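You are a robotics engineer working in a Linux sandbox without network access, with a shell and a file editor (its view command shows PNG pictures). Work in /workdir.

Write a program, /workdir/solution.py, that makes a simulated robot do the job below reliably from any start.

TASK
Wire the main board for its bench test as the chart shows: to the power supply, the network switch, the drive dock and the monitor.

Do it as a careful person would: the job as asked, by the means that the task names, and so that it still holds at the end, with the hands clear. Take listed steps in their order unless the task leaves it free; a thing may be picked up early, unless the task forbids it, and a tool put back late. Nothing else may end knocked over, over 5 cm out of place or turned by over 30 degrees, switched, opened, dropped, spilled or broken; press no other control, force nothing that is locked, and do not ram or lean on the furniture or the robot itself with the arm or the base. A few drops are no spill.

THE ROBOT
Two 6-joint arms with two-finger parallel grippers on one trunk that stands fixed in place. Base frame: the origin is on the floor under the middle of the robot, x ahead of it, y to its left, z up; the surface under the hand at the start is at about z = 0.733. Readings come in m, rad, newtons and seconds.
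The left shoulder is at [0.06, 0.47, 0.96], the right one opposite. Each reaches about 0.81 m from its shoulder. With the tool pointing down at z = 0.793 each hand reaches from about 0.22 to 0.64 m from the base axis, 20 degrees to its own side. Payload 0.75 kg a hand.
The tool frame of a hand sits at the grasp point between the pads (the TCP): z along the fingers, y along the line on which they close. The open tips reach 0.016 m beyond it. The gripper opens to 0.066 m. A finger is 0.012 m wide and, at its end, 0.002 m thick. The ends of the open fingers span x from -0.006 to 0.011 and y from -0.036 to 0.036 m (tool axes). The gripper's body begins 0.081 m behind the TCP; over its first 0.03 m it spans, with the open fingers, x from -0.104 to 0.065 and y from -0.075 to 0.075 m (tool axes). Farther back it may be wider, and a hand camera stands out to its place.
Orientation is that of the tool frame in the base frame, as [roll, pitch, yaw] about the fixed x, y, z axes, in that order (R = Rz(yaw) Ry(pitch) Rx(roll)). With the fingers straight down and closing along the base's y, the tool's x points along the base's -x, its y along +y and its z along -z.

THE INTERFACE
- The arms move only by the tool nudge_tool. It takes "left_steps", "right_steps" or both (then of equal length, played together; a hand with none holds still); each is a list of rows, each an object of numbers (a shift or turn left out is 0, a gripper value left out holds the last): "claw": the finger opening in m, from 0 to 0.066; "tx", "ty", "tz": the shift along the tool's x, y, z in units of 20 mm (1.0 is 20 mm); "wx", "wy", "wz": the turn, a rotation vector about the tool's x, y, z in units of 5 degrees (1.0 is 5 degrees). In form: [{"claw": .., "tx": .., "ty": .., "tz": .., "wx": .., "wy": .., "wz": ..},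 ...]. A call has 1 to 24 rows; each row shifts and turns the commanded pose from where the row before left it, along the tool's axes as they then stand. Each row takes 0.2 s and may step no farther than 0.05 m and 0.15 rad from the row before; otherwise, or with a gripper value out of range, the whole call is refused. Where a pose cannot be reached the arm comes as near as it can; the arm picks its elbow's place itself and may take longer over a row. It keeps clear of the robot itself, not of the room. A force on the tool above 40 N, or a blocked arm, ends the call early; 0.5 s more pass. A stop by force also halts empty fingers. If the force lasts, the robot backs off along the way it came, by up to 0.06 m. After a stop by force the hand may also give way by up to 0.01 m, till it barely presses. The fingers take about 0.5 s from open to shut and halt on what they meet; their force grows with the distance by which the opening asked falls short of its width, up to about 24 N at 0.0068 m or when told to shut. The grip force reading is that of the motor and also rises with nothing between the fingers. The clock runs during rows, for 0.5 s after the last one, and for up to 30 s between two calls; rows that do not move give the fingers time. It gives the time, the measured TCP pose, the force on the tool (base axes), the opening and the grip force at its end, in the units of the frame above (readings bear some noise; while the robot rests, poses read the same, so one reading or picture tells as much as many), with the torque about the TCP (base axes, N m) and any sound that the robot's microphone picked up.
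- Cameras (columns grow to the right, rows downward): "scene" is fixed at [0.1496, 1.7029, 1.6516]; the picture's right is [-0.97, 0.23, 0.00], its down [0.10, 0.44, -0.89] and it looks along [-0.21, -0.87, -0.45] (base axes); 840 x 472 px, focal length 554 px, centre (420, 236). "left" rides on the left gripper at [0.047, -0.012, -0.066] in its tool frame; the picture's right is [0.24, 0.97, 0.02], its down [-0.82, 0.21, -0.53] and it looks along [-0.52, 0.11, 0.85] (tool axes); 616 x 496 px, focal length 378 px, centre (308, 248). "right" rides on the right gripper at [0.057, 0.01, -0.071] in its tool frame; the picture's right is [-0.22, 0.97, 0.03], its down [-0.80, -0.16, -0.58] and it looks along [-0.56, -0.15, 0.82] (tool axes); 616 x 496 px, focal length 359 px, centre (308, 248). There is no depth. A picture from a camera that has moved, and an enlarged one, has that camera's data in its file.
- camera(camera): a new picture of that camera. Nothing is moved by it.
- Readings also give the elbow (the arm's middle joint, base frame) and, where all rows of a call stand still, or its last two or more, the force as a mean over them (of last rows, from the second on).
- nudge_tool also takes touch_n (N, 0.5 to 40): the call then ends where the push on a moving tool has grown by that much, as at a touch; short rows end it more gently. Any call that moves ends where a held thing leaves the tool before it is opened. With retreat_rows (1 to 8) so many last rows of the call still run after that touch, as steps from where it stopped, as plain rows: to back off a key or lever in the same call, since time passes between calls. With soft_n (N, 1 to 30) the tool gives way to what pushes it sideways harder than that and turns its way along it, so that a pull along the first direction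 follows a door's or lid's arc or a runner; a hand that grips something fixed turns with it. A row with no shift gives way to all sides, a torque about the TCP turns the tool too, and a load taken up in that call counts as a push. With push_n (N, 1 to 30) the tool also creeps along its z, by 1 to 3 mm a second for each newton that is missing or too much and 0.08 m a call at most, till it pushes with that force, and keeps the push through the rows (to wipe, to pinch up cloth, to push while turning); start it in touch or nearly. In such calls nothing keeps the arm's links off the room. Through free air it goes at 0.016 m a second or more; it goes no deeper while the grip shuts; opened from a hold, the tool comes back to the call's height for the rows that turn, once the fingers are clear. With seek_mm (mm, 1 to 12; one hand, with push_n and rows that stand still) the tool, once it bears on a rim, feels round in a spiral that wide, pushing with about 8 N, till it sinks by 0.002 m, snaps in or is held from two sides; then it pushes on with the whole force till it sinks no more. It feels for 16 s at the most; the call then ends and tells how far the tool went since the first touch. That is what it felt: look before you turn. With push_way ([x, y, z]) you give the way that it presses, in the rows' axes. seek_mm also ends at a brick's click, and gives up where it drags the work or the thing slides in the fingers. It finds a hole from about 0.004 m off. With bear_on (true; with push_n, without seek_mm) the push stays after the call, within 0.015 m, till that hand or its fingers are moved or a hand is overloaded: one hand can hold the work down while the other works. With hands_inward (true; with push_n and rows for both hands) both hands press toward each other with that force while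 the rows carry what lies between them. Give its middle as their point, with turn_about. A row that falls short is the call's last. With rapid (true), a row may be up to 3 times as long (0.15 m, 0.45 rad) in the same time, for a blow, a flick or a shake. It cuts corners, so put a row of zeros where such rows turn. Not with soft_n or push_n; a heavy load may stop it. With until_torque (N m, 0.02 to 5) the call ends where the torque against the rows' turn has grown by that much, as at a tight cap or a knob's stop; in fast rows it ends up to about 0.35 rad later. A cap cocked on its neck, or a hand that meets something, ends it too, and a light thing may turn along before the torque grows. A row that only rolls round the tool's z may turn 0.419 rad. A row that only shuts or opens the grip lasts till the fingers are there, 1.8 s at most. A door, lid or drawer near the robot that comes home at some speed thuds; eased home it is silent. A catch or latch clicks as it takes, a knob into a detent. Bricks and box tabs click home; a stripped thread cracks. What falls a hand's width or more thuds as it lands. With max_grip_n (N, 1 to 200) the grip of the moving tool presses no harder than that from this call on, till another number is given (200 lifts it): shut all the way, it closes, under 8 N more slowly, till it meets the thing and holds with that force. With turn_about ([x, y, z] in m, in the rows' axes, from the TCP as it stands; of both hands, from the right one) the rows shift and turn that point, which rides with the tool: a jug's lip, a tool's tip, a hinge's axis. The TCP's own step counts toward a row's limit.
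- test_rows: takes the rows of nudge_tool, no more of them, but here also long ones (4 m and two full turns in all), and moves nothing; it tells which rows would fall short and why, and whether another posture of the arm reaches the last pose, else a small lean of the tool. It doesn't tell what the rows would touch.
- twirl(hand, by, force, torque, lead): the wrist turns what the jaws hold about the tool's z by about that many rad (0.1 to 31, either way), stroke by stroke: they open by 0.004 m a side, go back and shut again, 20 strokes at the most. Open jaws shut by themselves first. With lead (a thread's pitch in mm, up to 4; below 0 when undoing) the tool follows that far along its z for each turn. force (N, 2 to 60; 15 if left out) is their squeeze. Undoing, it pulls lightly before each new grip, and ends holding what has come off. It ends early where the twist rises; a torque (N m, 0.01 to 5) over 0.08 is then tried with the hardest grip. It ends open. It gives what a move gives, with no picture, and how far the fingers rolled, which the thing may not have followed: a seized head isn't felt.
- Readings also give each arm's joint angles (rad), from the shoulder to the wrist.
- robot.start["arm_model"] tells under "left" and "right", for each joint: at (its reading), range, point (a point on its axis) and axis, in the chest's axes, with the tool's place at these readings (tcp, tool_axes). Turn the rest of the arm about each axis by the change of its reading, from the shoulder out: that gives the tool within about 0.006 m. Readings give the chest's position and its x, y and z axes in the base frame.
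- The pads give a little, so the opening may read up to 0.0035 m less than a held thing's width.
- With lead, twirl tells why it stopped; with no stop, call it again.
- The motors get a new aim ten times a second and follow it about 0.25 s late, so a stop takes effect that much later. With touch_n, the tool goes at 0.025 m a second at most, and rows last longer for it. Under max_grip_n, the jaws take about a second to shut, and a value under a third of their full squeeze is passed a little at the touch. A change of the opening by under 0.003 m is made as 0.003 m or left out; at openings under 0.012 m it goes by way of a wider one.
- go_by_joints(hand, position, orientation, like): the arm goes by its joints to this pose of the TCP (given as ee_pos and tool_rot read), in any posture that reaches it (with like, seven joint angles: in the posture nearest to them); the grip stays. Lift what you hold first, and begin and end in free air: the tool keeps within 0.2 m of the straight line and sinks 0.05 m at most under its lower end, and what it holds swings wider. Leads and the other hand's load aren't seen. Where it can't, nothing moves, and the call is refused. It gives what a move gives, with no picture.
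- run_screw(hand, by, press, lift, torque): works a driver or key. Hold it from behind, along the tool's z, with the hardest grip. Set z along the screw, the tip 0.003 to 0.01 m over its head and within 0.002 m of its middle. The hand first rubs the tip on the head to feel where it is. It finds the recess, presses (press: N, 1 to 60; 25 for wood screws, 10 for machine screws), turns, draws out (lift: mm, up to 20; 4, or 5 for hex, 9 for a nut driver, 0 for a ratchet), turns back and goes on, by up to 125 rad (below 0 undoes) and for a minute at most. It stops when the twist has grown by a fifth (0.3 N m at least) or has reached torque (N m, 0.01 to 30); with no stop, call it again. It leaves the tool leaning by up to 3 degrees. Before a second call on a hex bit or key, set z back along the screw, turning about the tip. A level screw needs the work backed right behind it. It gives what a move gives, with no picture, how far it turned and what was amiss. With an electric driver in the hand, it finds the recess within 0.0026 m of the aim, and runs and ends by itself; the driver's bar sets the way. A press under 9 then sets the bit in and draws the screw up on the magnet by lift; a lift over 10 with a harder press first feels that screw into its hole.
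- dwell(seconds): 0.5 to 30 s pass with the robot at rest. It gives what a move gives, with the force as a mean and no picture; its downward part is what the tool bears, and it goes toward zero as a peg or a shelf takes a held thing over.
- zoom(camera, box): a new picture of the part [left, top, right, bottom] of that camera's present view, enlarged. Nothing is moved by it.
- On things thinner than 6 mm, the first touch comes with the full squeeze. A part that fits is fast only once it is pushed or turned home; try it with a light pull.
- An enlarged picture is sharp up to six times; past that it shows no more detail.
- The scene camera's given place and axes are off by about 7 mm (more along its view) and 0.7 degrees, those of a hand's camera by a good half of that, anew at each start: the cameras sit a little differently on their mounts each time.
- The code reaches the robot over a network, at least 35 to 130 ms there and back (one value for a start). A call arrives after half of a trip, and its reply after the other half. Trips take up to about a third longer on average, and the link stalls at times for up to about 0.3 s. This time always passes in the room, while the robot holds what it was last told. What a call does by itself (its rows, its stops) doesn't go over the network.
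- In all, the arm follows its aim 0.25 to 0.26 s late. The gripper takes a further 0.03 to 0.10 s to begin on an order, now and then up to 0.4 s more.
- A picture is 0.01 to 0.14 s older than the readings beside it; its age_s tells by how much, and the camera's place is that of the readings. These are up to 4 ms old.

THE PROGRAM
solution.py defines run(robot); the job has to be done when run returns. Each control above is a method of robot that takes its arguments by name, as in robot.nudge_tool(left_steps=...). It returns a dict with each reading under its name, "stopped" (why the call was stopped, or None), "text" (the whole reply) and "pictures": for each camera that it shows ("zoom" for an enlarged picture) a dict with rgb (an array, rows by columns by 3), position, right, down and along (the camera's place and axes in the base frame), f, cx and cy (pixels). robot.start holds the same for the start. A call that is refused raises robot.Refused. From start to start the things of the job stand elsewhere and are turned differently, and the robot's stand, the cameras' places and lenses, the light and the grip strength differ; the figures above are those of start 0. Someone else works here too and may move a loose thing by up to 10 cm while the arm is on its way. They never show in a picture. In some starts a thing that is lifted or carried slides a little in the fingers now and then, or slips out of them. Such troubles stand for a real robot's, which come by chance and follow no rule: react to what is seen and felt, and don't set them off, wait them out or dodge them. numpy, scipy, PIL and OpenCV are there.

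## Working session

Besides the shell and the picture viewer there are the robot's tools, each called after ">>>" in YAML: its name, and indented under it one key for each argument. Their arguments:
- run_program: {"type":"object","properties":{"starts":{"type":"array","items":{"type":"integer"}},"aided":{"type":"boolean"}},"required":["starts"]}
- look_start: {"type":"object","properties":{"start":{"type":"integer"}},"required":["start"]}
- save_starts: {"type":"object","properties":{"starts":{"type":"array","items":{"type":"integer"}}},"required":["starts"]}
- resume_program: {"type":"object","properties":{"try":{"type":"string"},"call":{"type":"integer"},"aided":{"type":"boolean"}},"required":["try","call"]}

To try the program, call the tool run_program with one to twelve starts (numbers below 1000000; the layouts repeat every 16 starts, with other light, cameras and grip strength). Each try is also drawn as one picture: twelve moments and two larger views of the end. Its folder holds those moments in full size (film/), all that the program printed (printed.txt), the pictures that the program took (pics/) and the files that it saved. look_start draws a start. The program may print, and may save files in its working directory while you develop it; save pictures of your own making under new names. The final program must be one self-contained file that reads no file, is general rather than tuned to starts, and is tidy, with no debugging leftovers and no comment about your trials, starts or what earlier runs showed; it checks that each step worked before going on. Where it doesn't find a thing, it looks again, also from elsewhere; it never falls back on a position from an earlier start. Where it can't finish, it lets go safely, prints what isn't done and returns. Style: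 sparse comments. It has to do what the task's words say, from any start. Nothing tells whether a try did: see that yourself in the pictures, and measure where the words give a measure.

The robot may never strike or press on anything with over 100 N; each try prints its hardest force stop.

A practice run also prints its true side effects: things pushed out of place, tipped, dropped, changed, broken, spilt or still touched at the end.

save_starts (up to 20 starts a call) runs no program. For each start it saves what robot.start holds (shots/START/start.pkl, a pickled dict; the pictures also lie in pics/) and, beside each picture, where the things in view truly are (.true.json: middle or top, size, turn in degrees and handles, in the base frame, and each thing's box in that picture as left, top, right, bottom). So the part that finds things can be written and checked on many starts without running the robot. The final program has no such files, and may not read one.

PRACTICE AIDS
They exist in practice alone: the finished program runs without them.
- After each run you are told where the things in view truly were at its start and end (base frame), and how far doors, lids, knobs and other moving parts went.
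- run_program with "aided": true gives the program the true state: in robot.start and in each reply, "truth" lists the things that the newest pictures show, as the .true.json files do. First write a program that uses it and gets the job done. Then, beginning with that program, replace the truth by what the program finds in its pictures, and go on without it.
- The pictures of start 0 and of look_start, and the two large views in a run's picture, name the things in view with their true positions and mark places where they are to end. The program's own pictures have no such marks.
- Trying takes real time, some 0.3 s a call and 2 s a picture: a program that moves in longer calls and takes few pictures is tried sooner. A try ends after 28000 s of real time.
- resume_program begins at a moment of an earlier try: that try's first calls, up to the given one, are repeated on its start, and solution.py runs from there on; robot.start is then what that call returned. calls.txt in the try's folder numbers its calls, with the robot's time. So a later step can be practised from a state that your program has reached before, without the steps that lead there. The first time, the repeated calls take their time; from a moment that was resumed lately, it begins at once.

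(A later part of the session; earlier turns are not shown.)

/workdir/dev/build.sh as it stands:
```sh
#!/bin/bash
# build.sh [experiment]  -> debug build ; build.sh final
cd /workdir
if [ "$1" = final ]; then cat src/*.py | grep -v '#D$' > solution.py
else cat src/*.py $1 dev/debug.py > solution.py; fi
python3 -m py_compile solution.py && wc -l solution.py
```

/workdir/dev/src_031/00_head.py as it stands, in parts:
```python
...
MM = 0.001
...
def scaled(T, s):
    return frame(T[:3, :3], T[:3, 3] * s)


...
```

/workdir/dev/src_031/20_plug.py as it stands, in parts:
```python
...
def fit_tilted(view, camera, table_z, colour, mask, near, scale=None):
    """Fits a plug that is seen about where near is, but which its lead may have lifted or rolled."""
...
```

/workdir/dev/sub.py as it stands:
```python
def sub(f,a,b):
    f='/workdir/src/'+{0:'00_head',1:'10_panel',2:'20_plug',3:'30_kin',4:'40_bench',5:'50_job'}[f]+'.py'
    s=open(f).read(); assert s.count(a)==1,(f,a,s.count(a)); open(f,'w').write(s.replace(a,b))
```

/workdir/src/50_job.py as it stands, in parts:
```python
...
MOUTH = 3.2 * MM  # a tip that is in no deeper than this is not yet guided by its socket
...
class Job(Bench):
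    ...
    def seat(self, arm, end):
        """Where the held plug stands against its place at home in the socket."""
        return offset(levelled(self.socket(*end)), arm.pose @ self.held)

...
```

```bash
cd /workdir && cat src/10_panel.py src/20_plug.py; cut -c1-100 src/90_lettering.py | sed -n '1,8p;50,58p'
```

```text
# ---------------------------------------------------------------- pictures

class View:
    def __init__(self, picture):
        self.rgb = np.asarray(picture["rgb"], np.float32)
        self.f = picture["f"]
        self.K = np.array([[self.f, 0, picture["cx"] - 0.5], [0, self.f, picture["cy"] - 0.5], [0, 0, 1]])
        axes = np.array([picture["right"], picture["down"], picture["along"]], float).T
        self.pose = frame(Rotation.from_matrix(axes).as_matrix(), picture["position"])
        self.grey = self.rgb.min(axis=2)
        self.arm, self.q, self.opening, self.plugs = None, None, OPEN, {}

    def project(self, T, points):
        c = apply(T, points)
        return c[..., :2] / np.maximum(c[..., 2:], 1e-3) * self.f + self.K[:2, 2]

    def inside(self, uv, margin=0):
        return np.all((uv >= margin) & (uv <= np.array(self.grey.shape[::-1]) - 1 - margin), axis=-1)

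    def jacobian(self, T, points):
        """Pixel motion of the points per shift and turn of T in its own axes."""
        c = apply(T, points)
        by_point = np.zeros((len(c), 2, 3))
        by_point[:, 0, 0] = by_point[:, 1, 1] = self.f / c[:, 2]
        by_point[:, :, 2] = -self.f * c[:, :2] / c[:, 2:] ** 2
        by_shift = by_point @ T[:3, :3]
        return np.concatenate([by_shift, np.cross(points[:, None], by_shift)], axis=2)

    def face_on(self, T, corner, size, step):
        """The plane x = 0 of T as seen from the front; corner is the y, z of its first pixel."""
        H = self.K @ np.c_[-T[:3, 1] * step, -T[:3, 2] * step, apply(T, (0, *corner))]
        shrink = step * self.f / max(T[2, 3], 0.03)
        grey = cv2.GaussianBlur(self.grey, (0, 0), 0.4 * shrink) if shrink > 1.2 else self.grey
        return cv2.warpPerspective(grey, H, size, flags=cv2.INTER_LINEAR | cv2.WARP_INVERSE_MAP,
                                   borderMode=cv2.BORDER_REPLICATE)


def robust_step(J, error, spread, T, prior, slack):
    """One Gauss-Newton step on pixel errors, pulled toward a prior pose that has this slack in mm and degrees."""
    w = 1 / (1 + (error / (2.5 * spread)) ** 2) ** 2 / spread ** 2
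    stiff = 1 / (np.repeat([MM, DEG], 3) * slack) ** 2
    normal = (J.T * w) @ J + np.diag(stiff)
    return moved(T, np.linalg.solve(normal, (J.T * w) @ error + stiff * offset(T, prior)))


def blur(image, sigma):
    return cv2.GaussianBlur(image, (0, 0), sigma)


def vertex(a, b, c):
    return np.clip(0.5 * (a - c) / (a - 2 * b + c - 1e-9), -1, 1)


# ---------------------------------------------------------------- panels

def sockets_of(name):
    return {c: lead.board_y if name == "board" else 0 for c, lead in CHART.items()
            if name in ("board", lead.device)}


@functools.cache
def panel_image(name, step):
    """Drawing of a panel at step mm a pixel, the y, z of its first pixel, and its marks."""
    (_, width, height), words = PANELS[name]
    y0, z0 = width / 2 - 2, height - SOCKET_Z - 2
    y, z = np.meshgrid(np.arange(y0, -y0 - 0.1, -0.25), np.arange(z0, 1.9 - SOCKET_Z, -0.25))
    ground = {"supply": 1.0, "switch": 0.15}.get(name, 0.03)
    image = np.full(y.shape, ground, np.float32)
    lettering = cv2.imdecode(np.frombuffer(base64.b64decode(LETTERING), np.uint8), cv2.IMREAD_GRAYSCALE) > 0
    column = sum(8 * w + 1 for n in list(PANELS)[:list(PANELS).index(name)] for _, _, w in PANELS[n].words)
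    marks = []
    for wy, wz, w in words:
        r, c = round(4 * (z0 - wz - 6)), round(4 * (y0 - wy - w))
        image[r:r + 49, c:c + 8 * w + 1][lettering[:, column:column + 8 * w + 1]] = name != "supply"
        column += 8 * w + 1
        marks += [(v, wz, 5, 6) for v in np.linspace(wy - w + 5, wy + w - 5, round((w - 5) / 2.5) + 1)]
    for colour, sy in sockets_of(name).items():
        w, h = np.divide(CHART[colour].hole, 2)
        d = np.hypot(y - sy, z) - w if colour == "red" else np.maximum(abs(y - sy) - w, abs(z) - h)
        if name == "board":
            image[(abs(y - sy) < 13) & (abs(z) < 10.5)] = 0.6
        for edge, value in ((0.6, 0.75), (0, 0.0)):
            image += np.clip(0.5 + 4 * (edge - d), 0, 1) * (value - image)
        marks.append((sy, 0, w + 2.5, h + 2.5))
    if name == "supply":
        image[(abs(y) < 40.7) & (z > 38) & (z < 76)] = 0.1
    pick = round(step * 4)
    return blur(image, 0.9 * pick)[::pick, ::pick].copy(), (y0, z0), marks


def match_marks(view, name, T, step, reach):
    image, (y0, z0), marks = panel_image(name, step)
    r = round(reach / step)
    size = (image.shape[1] + 2 * r, image.shape[0] + 2 * r)
    seen = blur(view.face_on(T, ((y0 + r * step) * MM, (z0 + r * step) * MM), size, step * MM), 0.8)
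    coarse = T[2, 3] / view.f / (step * MM)
    image = blur(image, 0.7 * coarse) if coarse > 0.7 else image
    points, found = [], []
    for y, z, w, h in marks:
        if not view.inside(view.project(T, np.array([(0, y - w, z - h), (0, y + w, z + h)]) * MM)).all():
            continue
        c0, c1, r0, r1 = (round(v / step) for v in (y0 - y - w, y0 - y + w, z0 - z - h, z0 - z + h))
        score = cv2.matchTemplate(seen[r0:r1 + 2 * r + 1, c0:c1 + 2 * r + 1], image[r0:r1 + 1, c0:c1 + 1],
                                  cv2.TM_CCOEFF_NORMED)
        _, best, _, (c, k) = cv2.minMaxLoc(score)
        if best > 0.75 and 0 < c < 2 * r and 0 < k < 2 * r:
            dy, dz = c - r + vertex(*score[k, c - 1:c + 2]), k - r + vertex(*score[k - 1:k + 2, c])
            points.append((0.27 if z else 0, y, z))
            found.append((0, y - dy * step, z - dz * step))
    return np.reshape(points, (-1, 3)) * MM, np.reshape(found, (-1, 3)) * MM


def fit_panel(view, name, guess, reach=8, slack=(50, 50, 50, 10, 10, 10), least=6):
    """Pose of a panel in the camera (nominal scale) with its matched points and pixels, or None."""
    if guess[2, 3] < 0.04:
        return None
    T = guess
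    fine = 0.25 if T[2, 3] / view.f < 0.45 * MM else 0.5
    for step, span in ((0.5, reach), (0.5, 3), (fine, 1.5)):
        points, found = match_marks(view, name, T, step, span)
        if len(points) < min(least, 5):
            return None
        d = found - points
        allowed = 0.8 * MM + 0.08 * np.linalg.norm(points - points[:, None], axis=2)
        agree = np.linalg.norm(d - d[:, None], axis=2) < allowed
        keep = agree[agree.sum(axis=1).argmax()]
        points, pixels = points[keep], view.project(T, found[keep])
        for spread in np.array([4, 2, 1, 0.5, 0.25, 0.12]) * MM * view.f / T[2, 3]:
            error = (pixels - view.project(T, points)).ravel()
            T = robust_step(view.jacobian(T, points).reshape(-1, 6), error, max(spread * 0.6, 0.25), T, guess, slack)
    good = np.linalg.norm(pixels - view.project(T, points), axis=1) < max(0.7, 0.25 * MM * view.f / T[2, 3])
    return (T, points[good], pixels[good]) if good.sum() >= least else None


def search_panel(view, name, table_z, headings, share=0.55):
    """Finds a panel anywhere in a picture by this share of its marks, standing about one of these headings."""
    step = 1.25
    image, (y0, z0), marks = panel_image(name, step)
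    pattern = image - blur(image, 3)
    camera = view.pose[:3, 3]
    drop = (camera[2] - table_z) / MM - SOCKET_Z
    hits = []
    for heading in headings:
        for distance in 130 * 1.07 ** np.arange(20):
            T = inv(view.pose) @ upright(camera, heading) @ shift(distance * MM, 0, -drop * MM)
            wide, tall = 0.75 * distance, 20 + 0.11 * (distance + drop ** 2 / distance)
            size = (image.shape[1] + round(2 * wide / step), image.shape[0] + round(2 * tall / step))
            seen = view.face_on(T, ((y0 + wide) * MM, (z0 + tall) * MM), size, step * MM)
            seen = blur(np.sqrt(seen), 0.8)
            seen -= blur(seen, 3)
            seen[::2, ::2] += 0.3
            _, best, _, (c, r) = cv2.minMaxLoc(cv2.matchTemplate(seen, pattern, cv2.TM_CCOEFF_NORMED))
            hits.append((best, T @ shift(0, (wide - c * step) * MM, (tall - r * step) * MM)))
    hits.sort(key=lambda hit: -hit[0])
    for _, T in hits[:8]:
        fit = fit_panel(view, name, T)
        fit = fit and fit_panel(view, name, fit[0])
        if fit and len(fit[1]) >= share * len(marks) and any(np.ptp(fit[1][:, 1:], axis=0) > (0.12, 0.02)):
            return fit
    return None


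# ---------------------------------------------------------------- plugs and fingers

# Weights on log R, G, B that rise on a plug, and how far below the plug's own value its edge lies.
TINT = {
    "red": ((1, -1, 0), 0.2, 0.8),
    "yellow": ((0.3, 0.7, -1), 0.35, 0.8),
    "blue": ((-1, 0, 1.25), 0.17, 0.47),
    "white": ((2.2, 0, -1.2), 0.3, 0.7),
}
RELIEF = (10, 4.12, 3.0)
OPEN = 0.066
FINGERTIP = np.array([2.8, 0, 15]) * MM
FINGER_END = np.array([(-10.5, 2.3, -10), (-2.2, 0, 15), (7.8, 0, 15), (7.8, 1.5, 15), (11.8, 10.4, -5)]) * MM


def middle_of(plug):
    return apply(plug, (-15 * MM, 0, 0))


def ring(x, radius, n=36):
    a = np.linspace(0, 2 * np.pi, n, endpoint=False)
    return np.c_[np.full(n, x), radius * np.cos(a), radius * np.sin(a)]


@functools.cache
def plug_parts(colour):
    """Convex point clouds of a plug's body, its strain relief and its metal tip."""
    length, width, height = CHART[colour].body
    arc = np.linspace(0, np.pi / 2, 5)
    if colour == "red":
        body = np.vstack([ring(x + sign * 0.9 * (np.sin(a) - 1), width / 2 + 0.9 * (np.cos(a) - 1))
                          for x, sign in ((0, 1), (-length, -1)) for a in arc])
    else:
        corner = np.array([(np.sin(a), np.cos(a) * np.cos(b), np.cos(a) * np.sin(b)) for a in arc for b in arc])
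        corner = 2 * (corner - 1) + np.array([length, width, height]) / 2
        body = np.vstack([corner * (x, y, z) for x in (1, -1) for y in (1, -1) for z in (1, -1)])
        body[:, 0] -= length / 2
    relief = np.vstack([ring(-length, RELIEF[1]), ring(-length - RELIEF[0], RELIEF[2])])
    y, z = np.divide(CHART[colour].hole, 2) - 0.5
    return body * MM, relief * MM, np.array(list(itertools.product((0, CHART[colour].tip), (-y, y), (-z, z)))) * MM


def along_path(points, spacing):
    """Evenly spaced points on a polyline, with the direction at each."""
    run = np.r_[0, np.cumsum(np.linalg.norm(np.diff(points, axis=0), axis=1))]
    at = np.arange(spacing / 2, run[-1], spacing)
    k = np.searchsorted(run, at) - 1
    way = (points[k + 1] - points[k]) / (run[k + 1] - run[k])[:, None]
    return points[k] + way * (at - run[k])[:, None], way


def normals_of(view, T, points, way):
    d = view.project(T, points + 0.1 * MM * way) - view.project(T, points)
    return np.c_[d[:, 1], -d[:, 0]] / (np.linalg.norm(d, axis=1, keepdims=True) + 1e-12)


def plug_outline(view, colour, T):
    """Points on the plug's outline and their outward normals in the picture."""
    clouds = plug_parts(colour)
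    pixels = [view.project(T, cloud).astype(np.float32) for cloud in clouds]
    hulls = [cv2.convexHull(uv, returnPoints=False)[:, 0] for uv in pixels]
    margin = 0.8 * MM * view.f / max(T[2, 3], 0.02)
    points, normals = [], []
    for k in (0, 1):
        p, way = along_path(clouds[k][np.r_[hulls[k], hulls[k][0]]], MM)
        free = abs(way[:, 0]) >= 0.9 * k
        for other, gap in [(1 - k, margin), (2, 0)][:1 + (colour == "white")]:
            hull = pixels[other][hulls[other]]
            free &= [cv2.pointPolygonTest(hull, tuple(uv), True) < -gap for uv in view.project(T, p)]
        points.append(p[free])
        normals.append(normals_of(view, T, p, way)[free])
    return np.vstack(points), np.vstack(normals)


def sample(image, uv):
    uv = np.asarray(uv, np.float32)
    return cv2.remap(image, uv[..., 0], uv[..., 1], cv2.INTER_LINEAR, borderMode=cv2.BORDER_REPLICATE)


def find_edges(view, field, uv, normals, reach, sharp=None):
    """Where the field falls along each normal, in pixels from uv, and whether it does."""
    t = np.arange(-round(reach) - 6, round(reach) + 7)
    rays = uv[:, None] + t[:, None] * normals[:, None]
    profile = sample(field, rays)
    fall = (profile[:, :-4] - profile[:, 4:]) * (0.5 + 0.5 * profile[:, :-4])
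    j = (fall[:, 4:-4] * (1 - 0.5 * (t[6:-6] / (reach + 1)) ** 2)).argmax(axis=1) + 4
    rows = np.arange(len(uv))
    found = (fall[rows, j] > 0.22) & view.inside(uv, 3)
    if sharp is not None:
        colours = sample(sharp, rays)
        fall = np.linalg.norm(colours[:, 1:-3] - colours[:, 3:-1], axis=2)
        j = j - 2 + fall[rows[:, None], j[:, None] + np.arange(-2, 3)].argmax(axis=1)
    return t[j + 2] + vertex(fall[rows, j - 1], fall[rows, j], fall[rows, j + 1]), found


def ramp(value, zero, one):
    return np.clip((value - zero) / (one - zero), 0, 1)


def behind_fingers(mount, opening, points):
    """Which of these points, given in the camera's axes, the fingers hide."""
    lens, points = mount[:3, 3], apply(mount, points)
    z = np.arange(14.8, -50, -2)[:, None] * MM
    share = (z - lens[2]) / (points[:, 2] - lens[2])
    rays = (points - lens)[:, :2] + (0, 0.7 * MM * np.sign(lens[1]))
    x, y = np.moveaxis(lens[:2] + share[..., None] * rays, -1, 0) / MM
    up, out = 15 - z / MM, abs(y) - opening / 2 / MM
    inside = (x > -2.2 - 0.33 * up) & (x < 8.2 + 0.2 * up) & (out > 0.1 * up) & (out < 1.8 + 0.445 * up)
    return (inside & (share > 0) & (share < 1)).any(axis=0)


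def plug_field(view, colour, T, stricter=0.0):
    """1 where the picture has the colour of the plug that is thought to be at T, else 0."""
    weights, near, far = TINT[colour]
    logs = np.log(blur(view.rgb, 0.8) + (100 if colour == "red" else 15))
    tint = logs @ np.float32(weights)
    length, _, height = CHART[colour].body
    spots = np.array([[(-x * length, y, height / 2) for x in np.linspace(0.2, 0.85, 8)] for y in (-3, 0, 3)])
    uv = view.project(T, spots * MM)
    own = max(0.28, np.percentile(sample(tint, uv), 30)) if colour == "red" else np.percentile(sample(tint, uv), 60)
    unit = {"red": max(0.33, own), "yellow": max(1, own / 1.1)}.get(colour, 1)
    if colour == "white":
        rear = view.project(T, np.array([[(-length, y, z) for y in (-8, -6, 6, 8)] for z in (0, 3)]) * MM)
        top, back = uv.mean(axis=(0, 1)), rear.mean(axis=(0, 1))
        rearward = ramp(np.indices(tint.shape[::-1]).T @ (back - top), top @ (back - top), back @ (back - top))
        own = own + rearward * np.clip(np.median(sample(tint, rear)) + 0.15 - own, -0.6, 0)
    field = ramp(tint, own - far * unit * (1 - stricter), own - near * unit * (1 - 1.3 * stricter))
    if colour == "white":
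        warmth = logs[..., 0] - logs[..., 2]
        field *= ramp(warmth - np.median(sample(warmth, uv)), 0.5, 0.25)
    return field.astype(np.float32)


def fit_plug(view, colour, guess, slack, scale=None, reach=3, rear_only=False, gripped=False, mask=0, stricter=0.0):
    """Pose of a plug in the camera (nominal scale) and the share of its outline that was found.

    With the true scale given, what the fingers hide is left out. Reflections spoil the outline, too: that
    of the front near a socket, and that of a round plug between the fingers.
    """
    T = guess
    sharp = blur(view.rgb, 0.7)
    for stage, span in enumerate((reach, reach, reach * 0.7, 1.5, 1.5, 1.0, 0.7, 0.7)):
        if T[2, 3] < 0.03:
            return guess, 0.0
        if stage in (0, 3):
            field = np.maximum(plug_field(view, colour, T, stricter), mask if colour == "white" else 0)
        per_mm = view.f * MM / T[2, 3]
        points, normals = plug_outline(view, colour, T)
        x = points[:, 0] / MM
        spoilt = rear_only & (x > -11) | (gripped and colour == "red") & (abs(x + 17) < 8)
        enough = 0.7 * np.sum(~spoilt)
        if scale:
            spoilt |= behind_fingers(view.arm.mount, view.opening, apply(T, points) * scale)
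        points, normals = points[~spoilt], normals[~spoilt]
        error, found = find_edges(view, field, view.project(T, points), normals, max(2.5, span * per_mm),
                                  sharp if stage > 3 else None)
        J = np.einsum("nk,nkj->nj", normals, view.jacobian(T, points))
        T = robust_step(J[found], error[found], max(0.6, 0.2 * span * per_mm), T, guess, slack)
    return T, np.sum(found & (abs(error) < max(1.0, 0.3 * per_mm))) / max(len(points), enough)


def best_of(fits):
    return max(fits, key=lambda fit: fit[1])


def colour_masks(view, mat):
    """Soft masks of the four lead colours, judged against the colour of the mat."""
    r, g, b = np.moveaxis(np.log(blur(view.rgb, 0.8) + 12) - np.log(mat + 12), 2, 0)
    warm, green = r - b, g - (r + b) / 2
    masks = {
        "red": np.minimum(ramp(r - g, 0.45, 0.75), ramp(green, -0.05, -0.2)),
        "yellow": np.minimum(ramp(g - b, 0.5, 0.8), ramp(r - g, -0.1, 0.05)),
        "blue": np.minimum(ramp(warm, -0.2, -0.45), ramp(b, -0.9, -0.6)),
        "white": np.min([ramp(r + 1.2 * warm, 0.35, 0.65), ramp(warm, 0.02, 0.1), ramp(warm, 0.7, 0.55),
                         ramp(r, -0.1, 0.1)], axis=0),
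    }
    return {colour: mask.astype(np.float32) for colour, mask in masks.items()}


def best_cover(view, colour, mask, poses, reach=12):
    """Of these poses, each shifted about on the table, the one whose outline suits the mask, with its score."""
    steps = np.arange(-reach, reach + 1, 2) * MM
    shifts = np.array([(x, y, 0) for x in steps for y in steps]) @ view.pose[:3, :3]
    best = (-1, None)
    for T in poses:
        points, normals = plug_outline(view, colour, T)
        uv = view.project(np.eye(4), apply(T, points)[::2] + shifts[:, None])
        out = normals[::2] * 2 * MM * view.f / T[2, 3]
        score = (sample(mask, uv - out) - 0.8 * sample(mask, uv + out)).mean(axis=1)
        if score.max() > best[0]:
            best = (score.max(), frame(p=shifts[score.argmax()]) @ T)
    return best


def lead_behind(view, mask, T):
    """How plainly, up to 1, a lead leaves the rear of a plug."""
    strip = np.array([[(x, y, 0) for x in range(-14, -1, 2)] for y in (0, -6, 6)]) * MM
    covers = [sample(mask, view.project(T @ frame(turn([0, -droop * DEG, bend * DEG]), (-0.04, 0, 0)), strip))
              for bend in range(-30, 31, 10) for droop in (-5, 5, 15)]
    return max((cover[0] - cover[1:].min(axis=0)).mean() for cover in covers)


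def turned_round(view, mask, T):
    """The pose of a plug end for end, if its lead shows that it lies that way; else None."""
    other = T @ upright((-30 * MM, 0, 0), np.pi)
    note("  lead", lead_behind(view, mask, T), lead_behind(view, mask, other)) if lead_behind(view, mask, other) > 0.4 else None  #D
    return other if lead_behind(view, mask, other) > max(0.65, lead_behind(view, mask, T) + 0.35) else None


def foot_of(colour, plug, scale=1.0):
    return apply(plug, np.vstack(plug_parts(colour)) * scale)[:, 2].min()


def fit_tilted(view, camera, table_z, colour, mask, near, scale=None):
    """Fits a plug that is seen about where near is, but which its lead may have lifted or rolled."""
    ray, poses = middle_of(near) - camera[:3, 3], []
    rolls = (0,) if colour == "red" else (0, 22, -22)
    for swing, pitch, roll in itertools.product(range(-36, 37, 12), (0, 12, 24), rolls):
        T = frame(turn([0, pitch * DEG, 0]) @ turn([roll * DEG, 0, 0])) @ shift(15 * MM)
        spot = camera[:3, 3] + ray * (table_z - foot_of(colour, T) - camera[2, 3]) / ray[2]
        poses.append(inv(camera) @ upright(spot, heading_of(near) + swing * DEG) @ T)
    T = best_cover(view, colour, mask, poses)[1]
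    return fit_plug(view, colour, T, (3, 3, 1.5, 0.1 if colour == "red" else 8, 6, 8), scale, mask=mask)


def lying_plugs(view, camera, table_z, colour, mask, allowed, tilted):
    """World poses (nominal scale) of the plugs of one colour that lie on the table, with their quality."""
    length, width, height = CHART[colour].body
    z = table_z + height / 2 * MM
    corner = camera[:2, 3] + 0.2 * camera[:2, 2] - 0.3
    to_camera = inv(camera)
    H = view.K @ np.c_[to_camera[:3, :2] * MM, apply(to_camera, (*corner, z))]
    top = cv2.warpPerspective(mask, H, (600, 600), flags=cv2.INTER_LINEAR | cv2.WARP_INVERSE_MAP)
    thick = cv2.distanceTransform((top > 0.5).astype(np.uint8), cv2.DIST_L2, 5)
    thickest = cv2.dilate(thick, np.ones((15, 15)))
    rows, columns = np.nonzero((thick > 0.33 * width) & (thick > thickest - 1) & (thickest < 20))
    spots = np.c_[corner + np.c_[columns, rows] * MM, np.full(len(rows), z)][np.argsort(-thick[rows, columns])]
    spots = spots[allowed(spots) & (apply(to_camera, spots)[:, 2] > 0.06)]
    plugs = []
    for _ in range(12):
        if not len(spots):
            break
        poses = [to_camera @ upright(spots[0], a * DEG) @ shift(length / 2 * MM) for a in range(0, 360, 10)]
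        score, T = best_cover(view, colour, mask, poses)
        spots = spots[np.linalg.norm(spots - spots[0], axis=1) > 0.014]
        if score < 0.4:
            continue
        fit = functools.partial(fit_plug, view, colour, slack=(5, 5, 0.5, 1.5, 1, 8), mask=mask)
        T, quality = fit(T)
        if (other := turned_round(view, mask, T)) is not None:
            T, quality = fit(other)
        if quality < 0.8 and tilted:
            other, better = fit_tilted(view, camera, table_z, colour, mask, camera @ T)
            if better > quality + 0.08:
                T, quality = other, better - 0.08
        if quality > 0.45 or score > 0.55:
            plug = camera @ T
            local = apply(inv(plug), spots) / MM
            spots = spots[(abs(local[:, 0] + length / 2 + 4) > length / 2 + 8) | (abs(local[:, 1]) > width / 2 + 3)]
            plugs.append((plug, quality))
    return plugs


def trace_lead(view, masks, colour, plug, height):
    """Frames along the lead behind a plug, x toward the plug, each with how much other leads crowd it."""
    def cover(mask, T, xs, ys):
        return sample(mask, view.project(inv(view.pose), around(T, xs, ys, (0,)))[None]).mean()

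    others = sum(masks.values()) - masks[colour]
    T, spots = upright(apply(plug, (-0.04, 0, 0)), heading_of(plug)), []
    for _ in range(13):
        bends = [T @ upright((0, 0, 0), angle * DEG) for angle in sorted(range(-30, 31, 3), key=abs)]
        T = max(bends, key=lambda T: round(cover(masks[colour], T, (-4, -8, -12, -16), (-2, 0, 2)), 1))
        T = T @ shift(-0.009, 0, (height - T[2, 3]) / 3)
        if cover(masks[colour], T, (-4, 0, 4), (0,)) > 0.4:
            spots.append((T, cover(others, T, range(-24, 25, 2), range(-20, 21, 2))))
    return spots


def fit_fingers(view, bright, guess, opening):
    """Pose of the tool in the camera, from the dark fingertips in front of the brightest background seen."""
    field = ramp(np.log(blur(bright, 0.8) + 15), np.log(55), np.log(135)).astype(np.float32)
    path = FINGER_END + (0, opening / 2, 0)
    points, way = (np.vstack(part) for part in zip(along_path(path[::-1], MM), along_path(path * (1, -1, 1), MM)))
    normals = -normals_of(view, guess, points, way)
    steps = np.arange(-9, 9.1, 1) * MM
    shifts = np.array([(x, y, z) for x in steps for y in steps for z in steps[::3]])
    uv = view.project(np.eye(4), apply(guess, points) + shifts[:, None])
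    score = (sample(field, uv + 4 * normals) - sample(field, uv - 4 * normals)).mean(axis=1)
    T = frame(p=shifts[score.argmax()]) @ guess
    for span in (8, 6, 4, 3, 3):
        error, found = find_edges(view, 1 - field, view.project(T, points), normals, span, np.dstack([bright] * 2))
        J = np.einsum("nk,nkj->nj", normals, view.jacobian(T, points))
        T = robust_step(J[found], error[found], 0.25 * span, T, guess, (3, 3, 3, 0.1, 0.1, 0.1))
    return T, float(np.mean(found & (abs(error) < 1.5)))


# The printed words of PANELS side by side, as a PNG of 4 px a mm.
LETTERING = """
iVBORw0KGgoAAAANSUhEUgAACowAAAAxAQAAAADCQCS8AAAQZ0lEQVR42u3bv28cSXYH8Kprg3WBzNqQAY+1gP8BRsYYptn+U+TI
dtEElqEcOjBu/40LDnARBKzkAKUXGN4SFFx4JSxg9Xn7uvx971V19wyHWnG0gWFzoONS4nC6+tP1471XdUo9v55fz6/n1/Pr+fV/
X3/BRzThf91d6URf26CaQel+auiwbLVaqXRErV/hbyb9FFfN9NWMuHK/7yd2npqds2py5k9w+I/OOaoT45VKXc7gznRPli7XDgr/
8Jeq/W98nzP/VvoJSQ0zdpHujyCbnv60mRpLP3JBmThySw0uj9vI9Zbw7iu09CbnJ7eokOKr65Xt9ycFZ6B2CWkm0kE5E9BVCika
pJ88Zrb8/JPpX5GJemSEo0FrC2mom8zdTDosjpnJFMgnh4i0m/fx+yUpjUwh7W0lbbdI+0LqaE+d5lAhzUJ6syDl80EcMZY0r6mk
p4uWZgO7Jylazqe9XNj3cKcrjZwTUioVPyRN9G2shyHbBWmptw3TaZNKSmfEhHRtTSF1W6SprMRU0rU0h+J6ho61MClSTk4320Ey
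HS6Zj5mF6ZhZO+LJygDYj7TnM4n7k9IpI2rtXDZBW3jf/oQ7eSX1MtBVN1IM39aDrfOZqGE6E1WWJ16wtkntzXJ5+tRRvwekrZwr
1fPpMKSTEUI3030RqdqTlE/LtAtS6ntUogk1XpvvmuZeiZ/sBikX2ofp5N5ESkV8Jr08oSMaTHq/DKKkQvs46etUttZk+JQDmWX7
BzJD7SR8MDrtTZrpMPL+pFzcX54vfcrTKKRBSOv50om0FvfSmRx4sdfRbJB69xmkVAeU5ahX5WC57BpSfKozn0BdHixvyvHNsD8p
6jJMYt17esLTGAupEtJ6CnomPS+k50LqdGzebySk9tMDn4bEiCC4HDKX0wbL14Wiao4aON2qALzKdrx0fxlpu+f/96CjdVkOZj/x
Pav/kPTk7OmkX3DKP01H/ffpYTnxKYIvIOXnTscgD5s9ztf/PR6JV7II1xVyJj1ZkA5Mqr8vxT0hNVE9vz7nST8gdWsuC54jkvhh
E0jtPPAtSK+kaPjDxkZJ80z6/Pr/9/ofzY4WdxD9vvUAAAAASUVORK5CYII=
"""
```

```bash
cd /workdir/dev && python3 - <<'E'
from sub import sub
sub(4,'''            edges = [side * rise * (abs(y + slope * p[0] - p[1] - 0.05 * side) < 0.09) for side, p in zip((1, -1), outer)]
''','''            edges = [side * rise * (abs(y + slope * p[0] - p[1] - 0.05 * side) < 0.09)
                     for side, p in zip((1, -1), outer)]
''')
sub(5,'''        curves = start + u * u * (3 - 2 * u) * (goal - start) - 3 * u * (1 - u) * bulge * (a + u[..., None] * (b - a))[:, :3, 0]
''','''        inward = (1 - u) * a[:3, 0] + u * b[:3, 0]
        curves = start + u * u * (3 - 2 * u) * (goal - start) - 3 * u * (1 - u) * bulge * inward
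''')
sub(5,'''            fits.append(fit_tilted(view, scaled(view.pose, 1 / s), self.table / s, colour, mask, scaled(plug, 1 / s), s))
''','''            camera = scaled(view.pose, 1 / s)
            fits.append(fit_tilted(view, camera, self.table / s, colour, mask, scaled(plug, 1 / s), s))
''')
sub(5,'''            if depth + tip < MOUTH + MM and abs(self.seat(arm, end)[1]) > 2.5 * MM or depth + tip < MOUTH and force > 20:
                return False
''','''            off_centre = abs(self.seat(arm, end)[1]) > 2.5 * MM
            if (depth + tip < MOUTH + MM and off_centre) or (depth + tip < MOUTH and force > 20):
                return False
''')
E
cd .. && dev/build.sh && cat dev/sum.sh && cat dev/debug.py
```

```text
2125 solution.py
#!/bin/bash
cd /workdir
python3 dev/s.py $(ls -d runs/$1_* | xargs -n1 basename) | sed -E 's/ hold:[0-9]+//; s/ spin:-?[0-9]+//; s/stopped in row//g; s/ hand\): the force on[a-z ]*/ F)/g' | grep -E '##|@|found|!|PLUGGED|Error' | cut -c1-170
for r in runs/$1_*; do echo $(basename $r) $(cat $r/printed.txt) worst $(grep inspect $r/notes.txt | tail -8 | tr -d '[' | awk '{print $6,$3,$4,$5}' | sort -g | head -1) cov $(grep covered $r/notes.txt | awk '$3>0.03{print $1":"$3}') draw $(grep "draw out" $r/notes.txt | cut -d' ' -f1); done

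# ======== development only
import pickle, traceback, time
np.set_printoptions(precision=2, suppress=True, linewidth=200)
TRACE = []
NOTES = []
class Tap:
    def __init__(s, robot):
        s.robot = robot; s.start = robot.start; s.Refused = robot.Refused; s.calls = []
    def __getattr__(s, name):
        def call(**kw):
            try:
                r = getattr(s.robot, name)(**kw)
            except s.Refused as e:
                s.calls.append((name, kw, {'refused': str(e)})); note('REFUSED', name, e); raise
            s.calls.append((name, kw, {k: ({c: {a: b for a, b in p.items() if a != 'rgb'} for c, p in v.items()} if k == 'pictures' else v) for k, v in r.items()}))
            extra = [l for l in r['text'].split('\n') if l.strip() and not l.startswith(('time', 'left_', 'right_', 'chest', 'stops so far')) and 'joints allow' not in l] if name not in ('camera', 'zoom') else []
            if extra: note('  !', ' | '.join(extra)[:150])
            return r
        return call
TAP = None
def note(*a):
    NOTES.append('%d ' % (len(TAP.calls) if TAP else 0) + ' '.join('%.2f' % x if isinstance(x, (float, np.floating)) else str(x) for x in a))
def mmdeg(d): return np.r_[d[:3] / MM, d[3:] / DEG].round(1)
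def xyh(T): return '(%.0f %.0f %.1f h%.1f)' % (*(T[:3, 3] / MM), heading_of(T) / DEG)
_run = run
def run(robot):
    global TAP
    TAP = Tap(robot); t0 = time.process_time()
    try:
        _run(TAP)
    except Exception:
        note(traceback.format_exc()); print(traceback.format_exc()[-600:])
    finally:
        note('cpu', time.process_time() - t0)
        if type(robot).__name__ != 'Replay':
            pickle.dump((robot.start, TAP.calls, TRACE), open('log.pkl', 'wb'))
            open('notes.txt', 'w').write('\n'.join(NOTES) + '\n')
```

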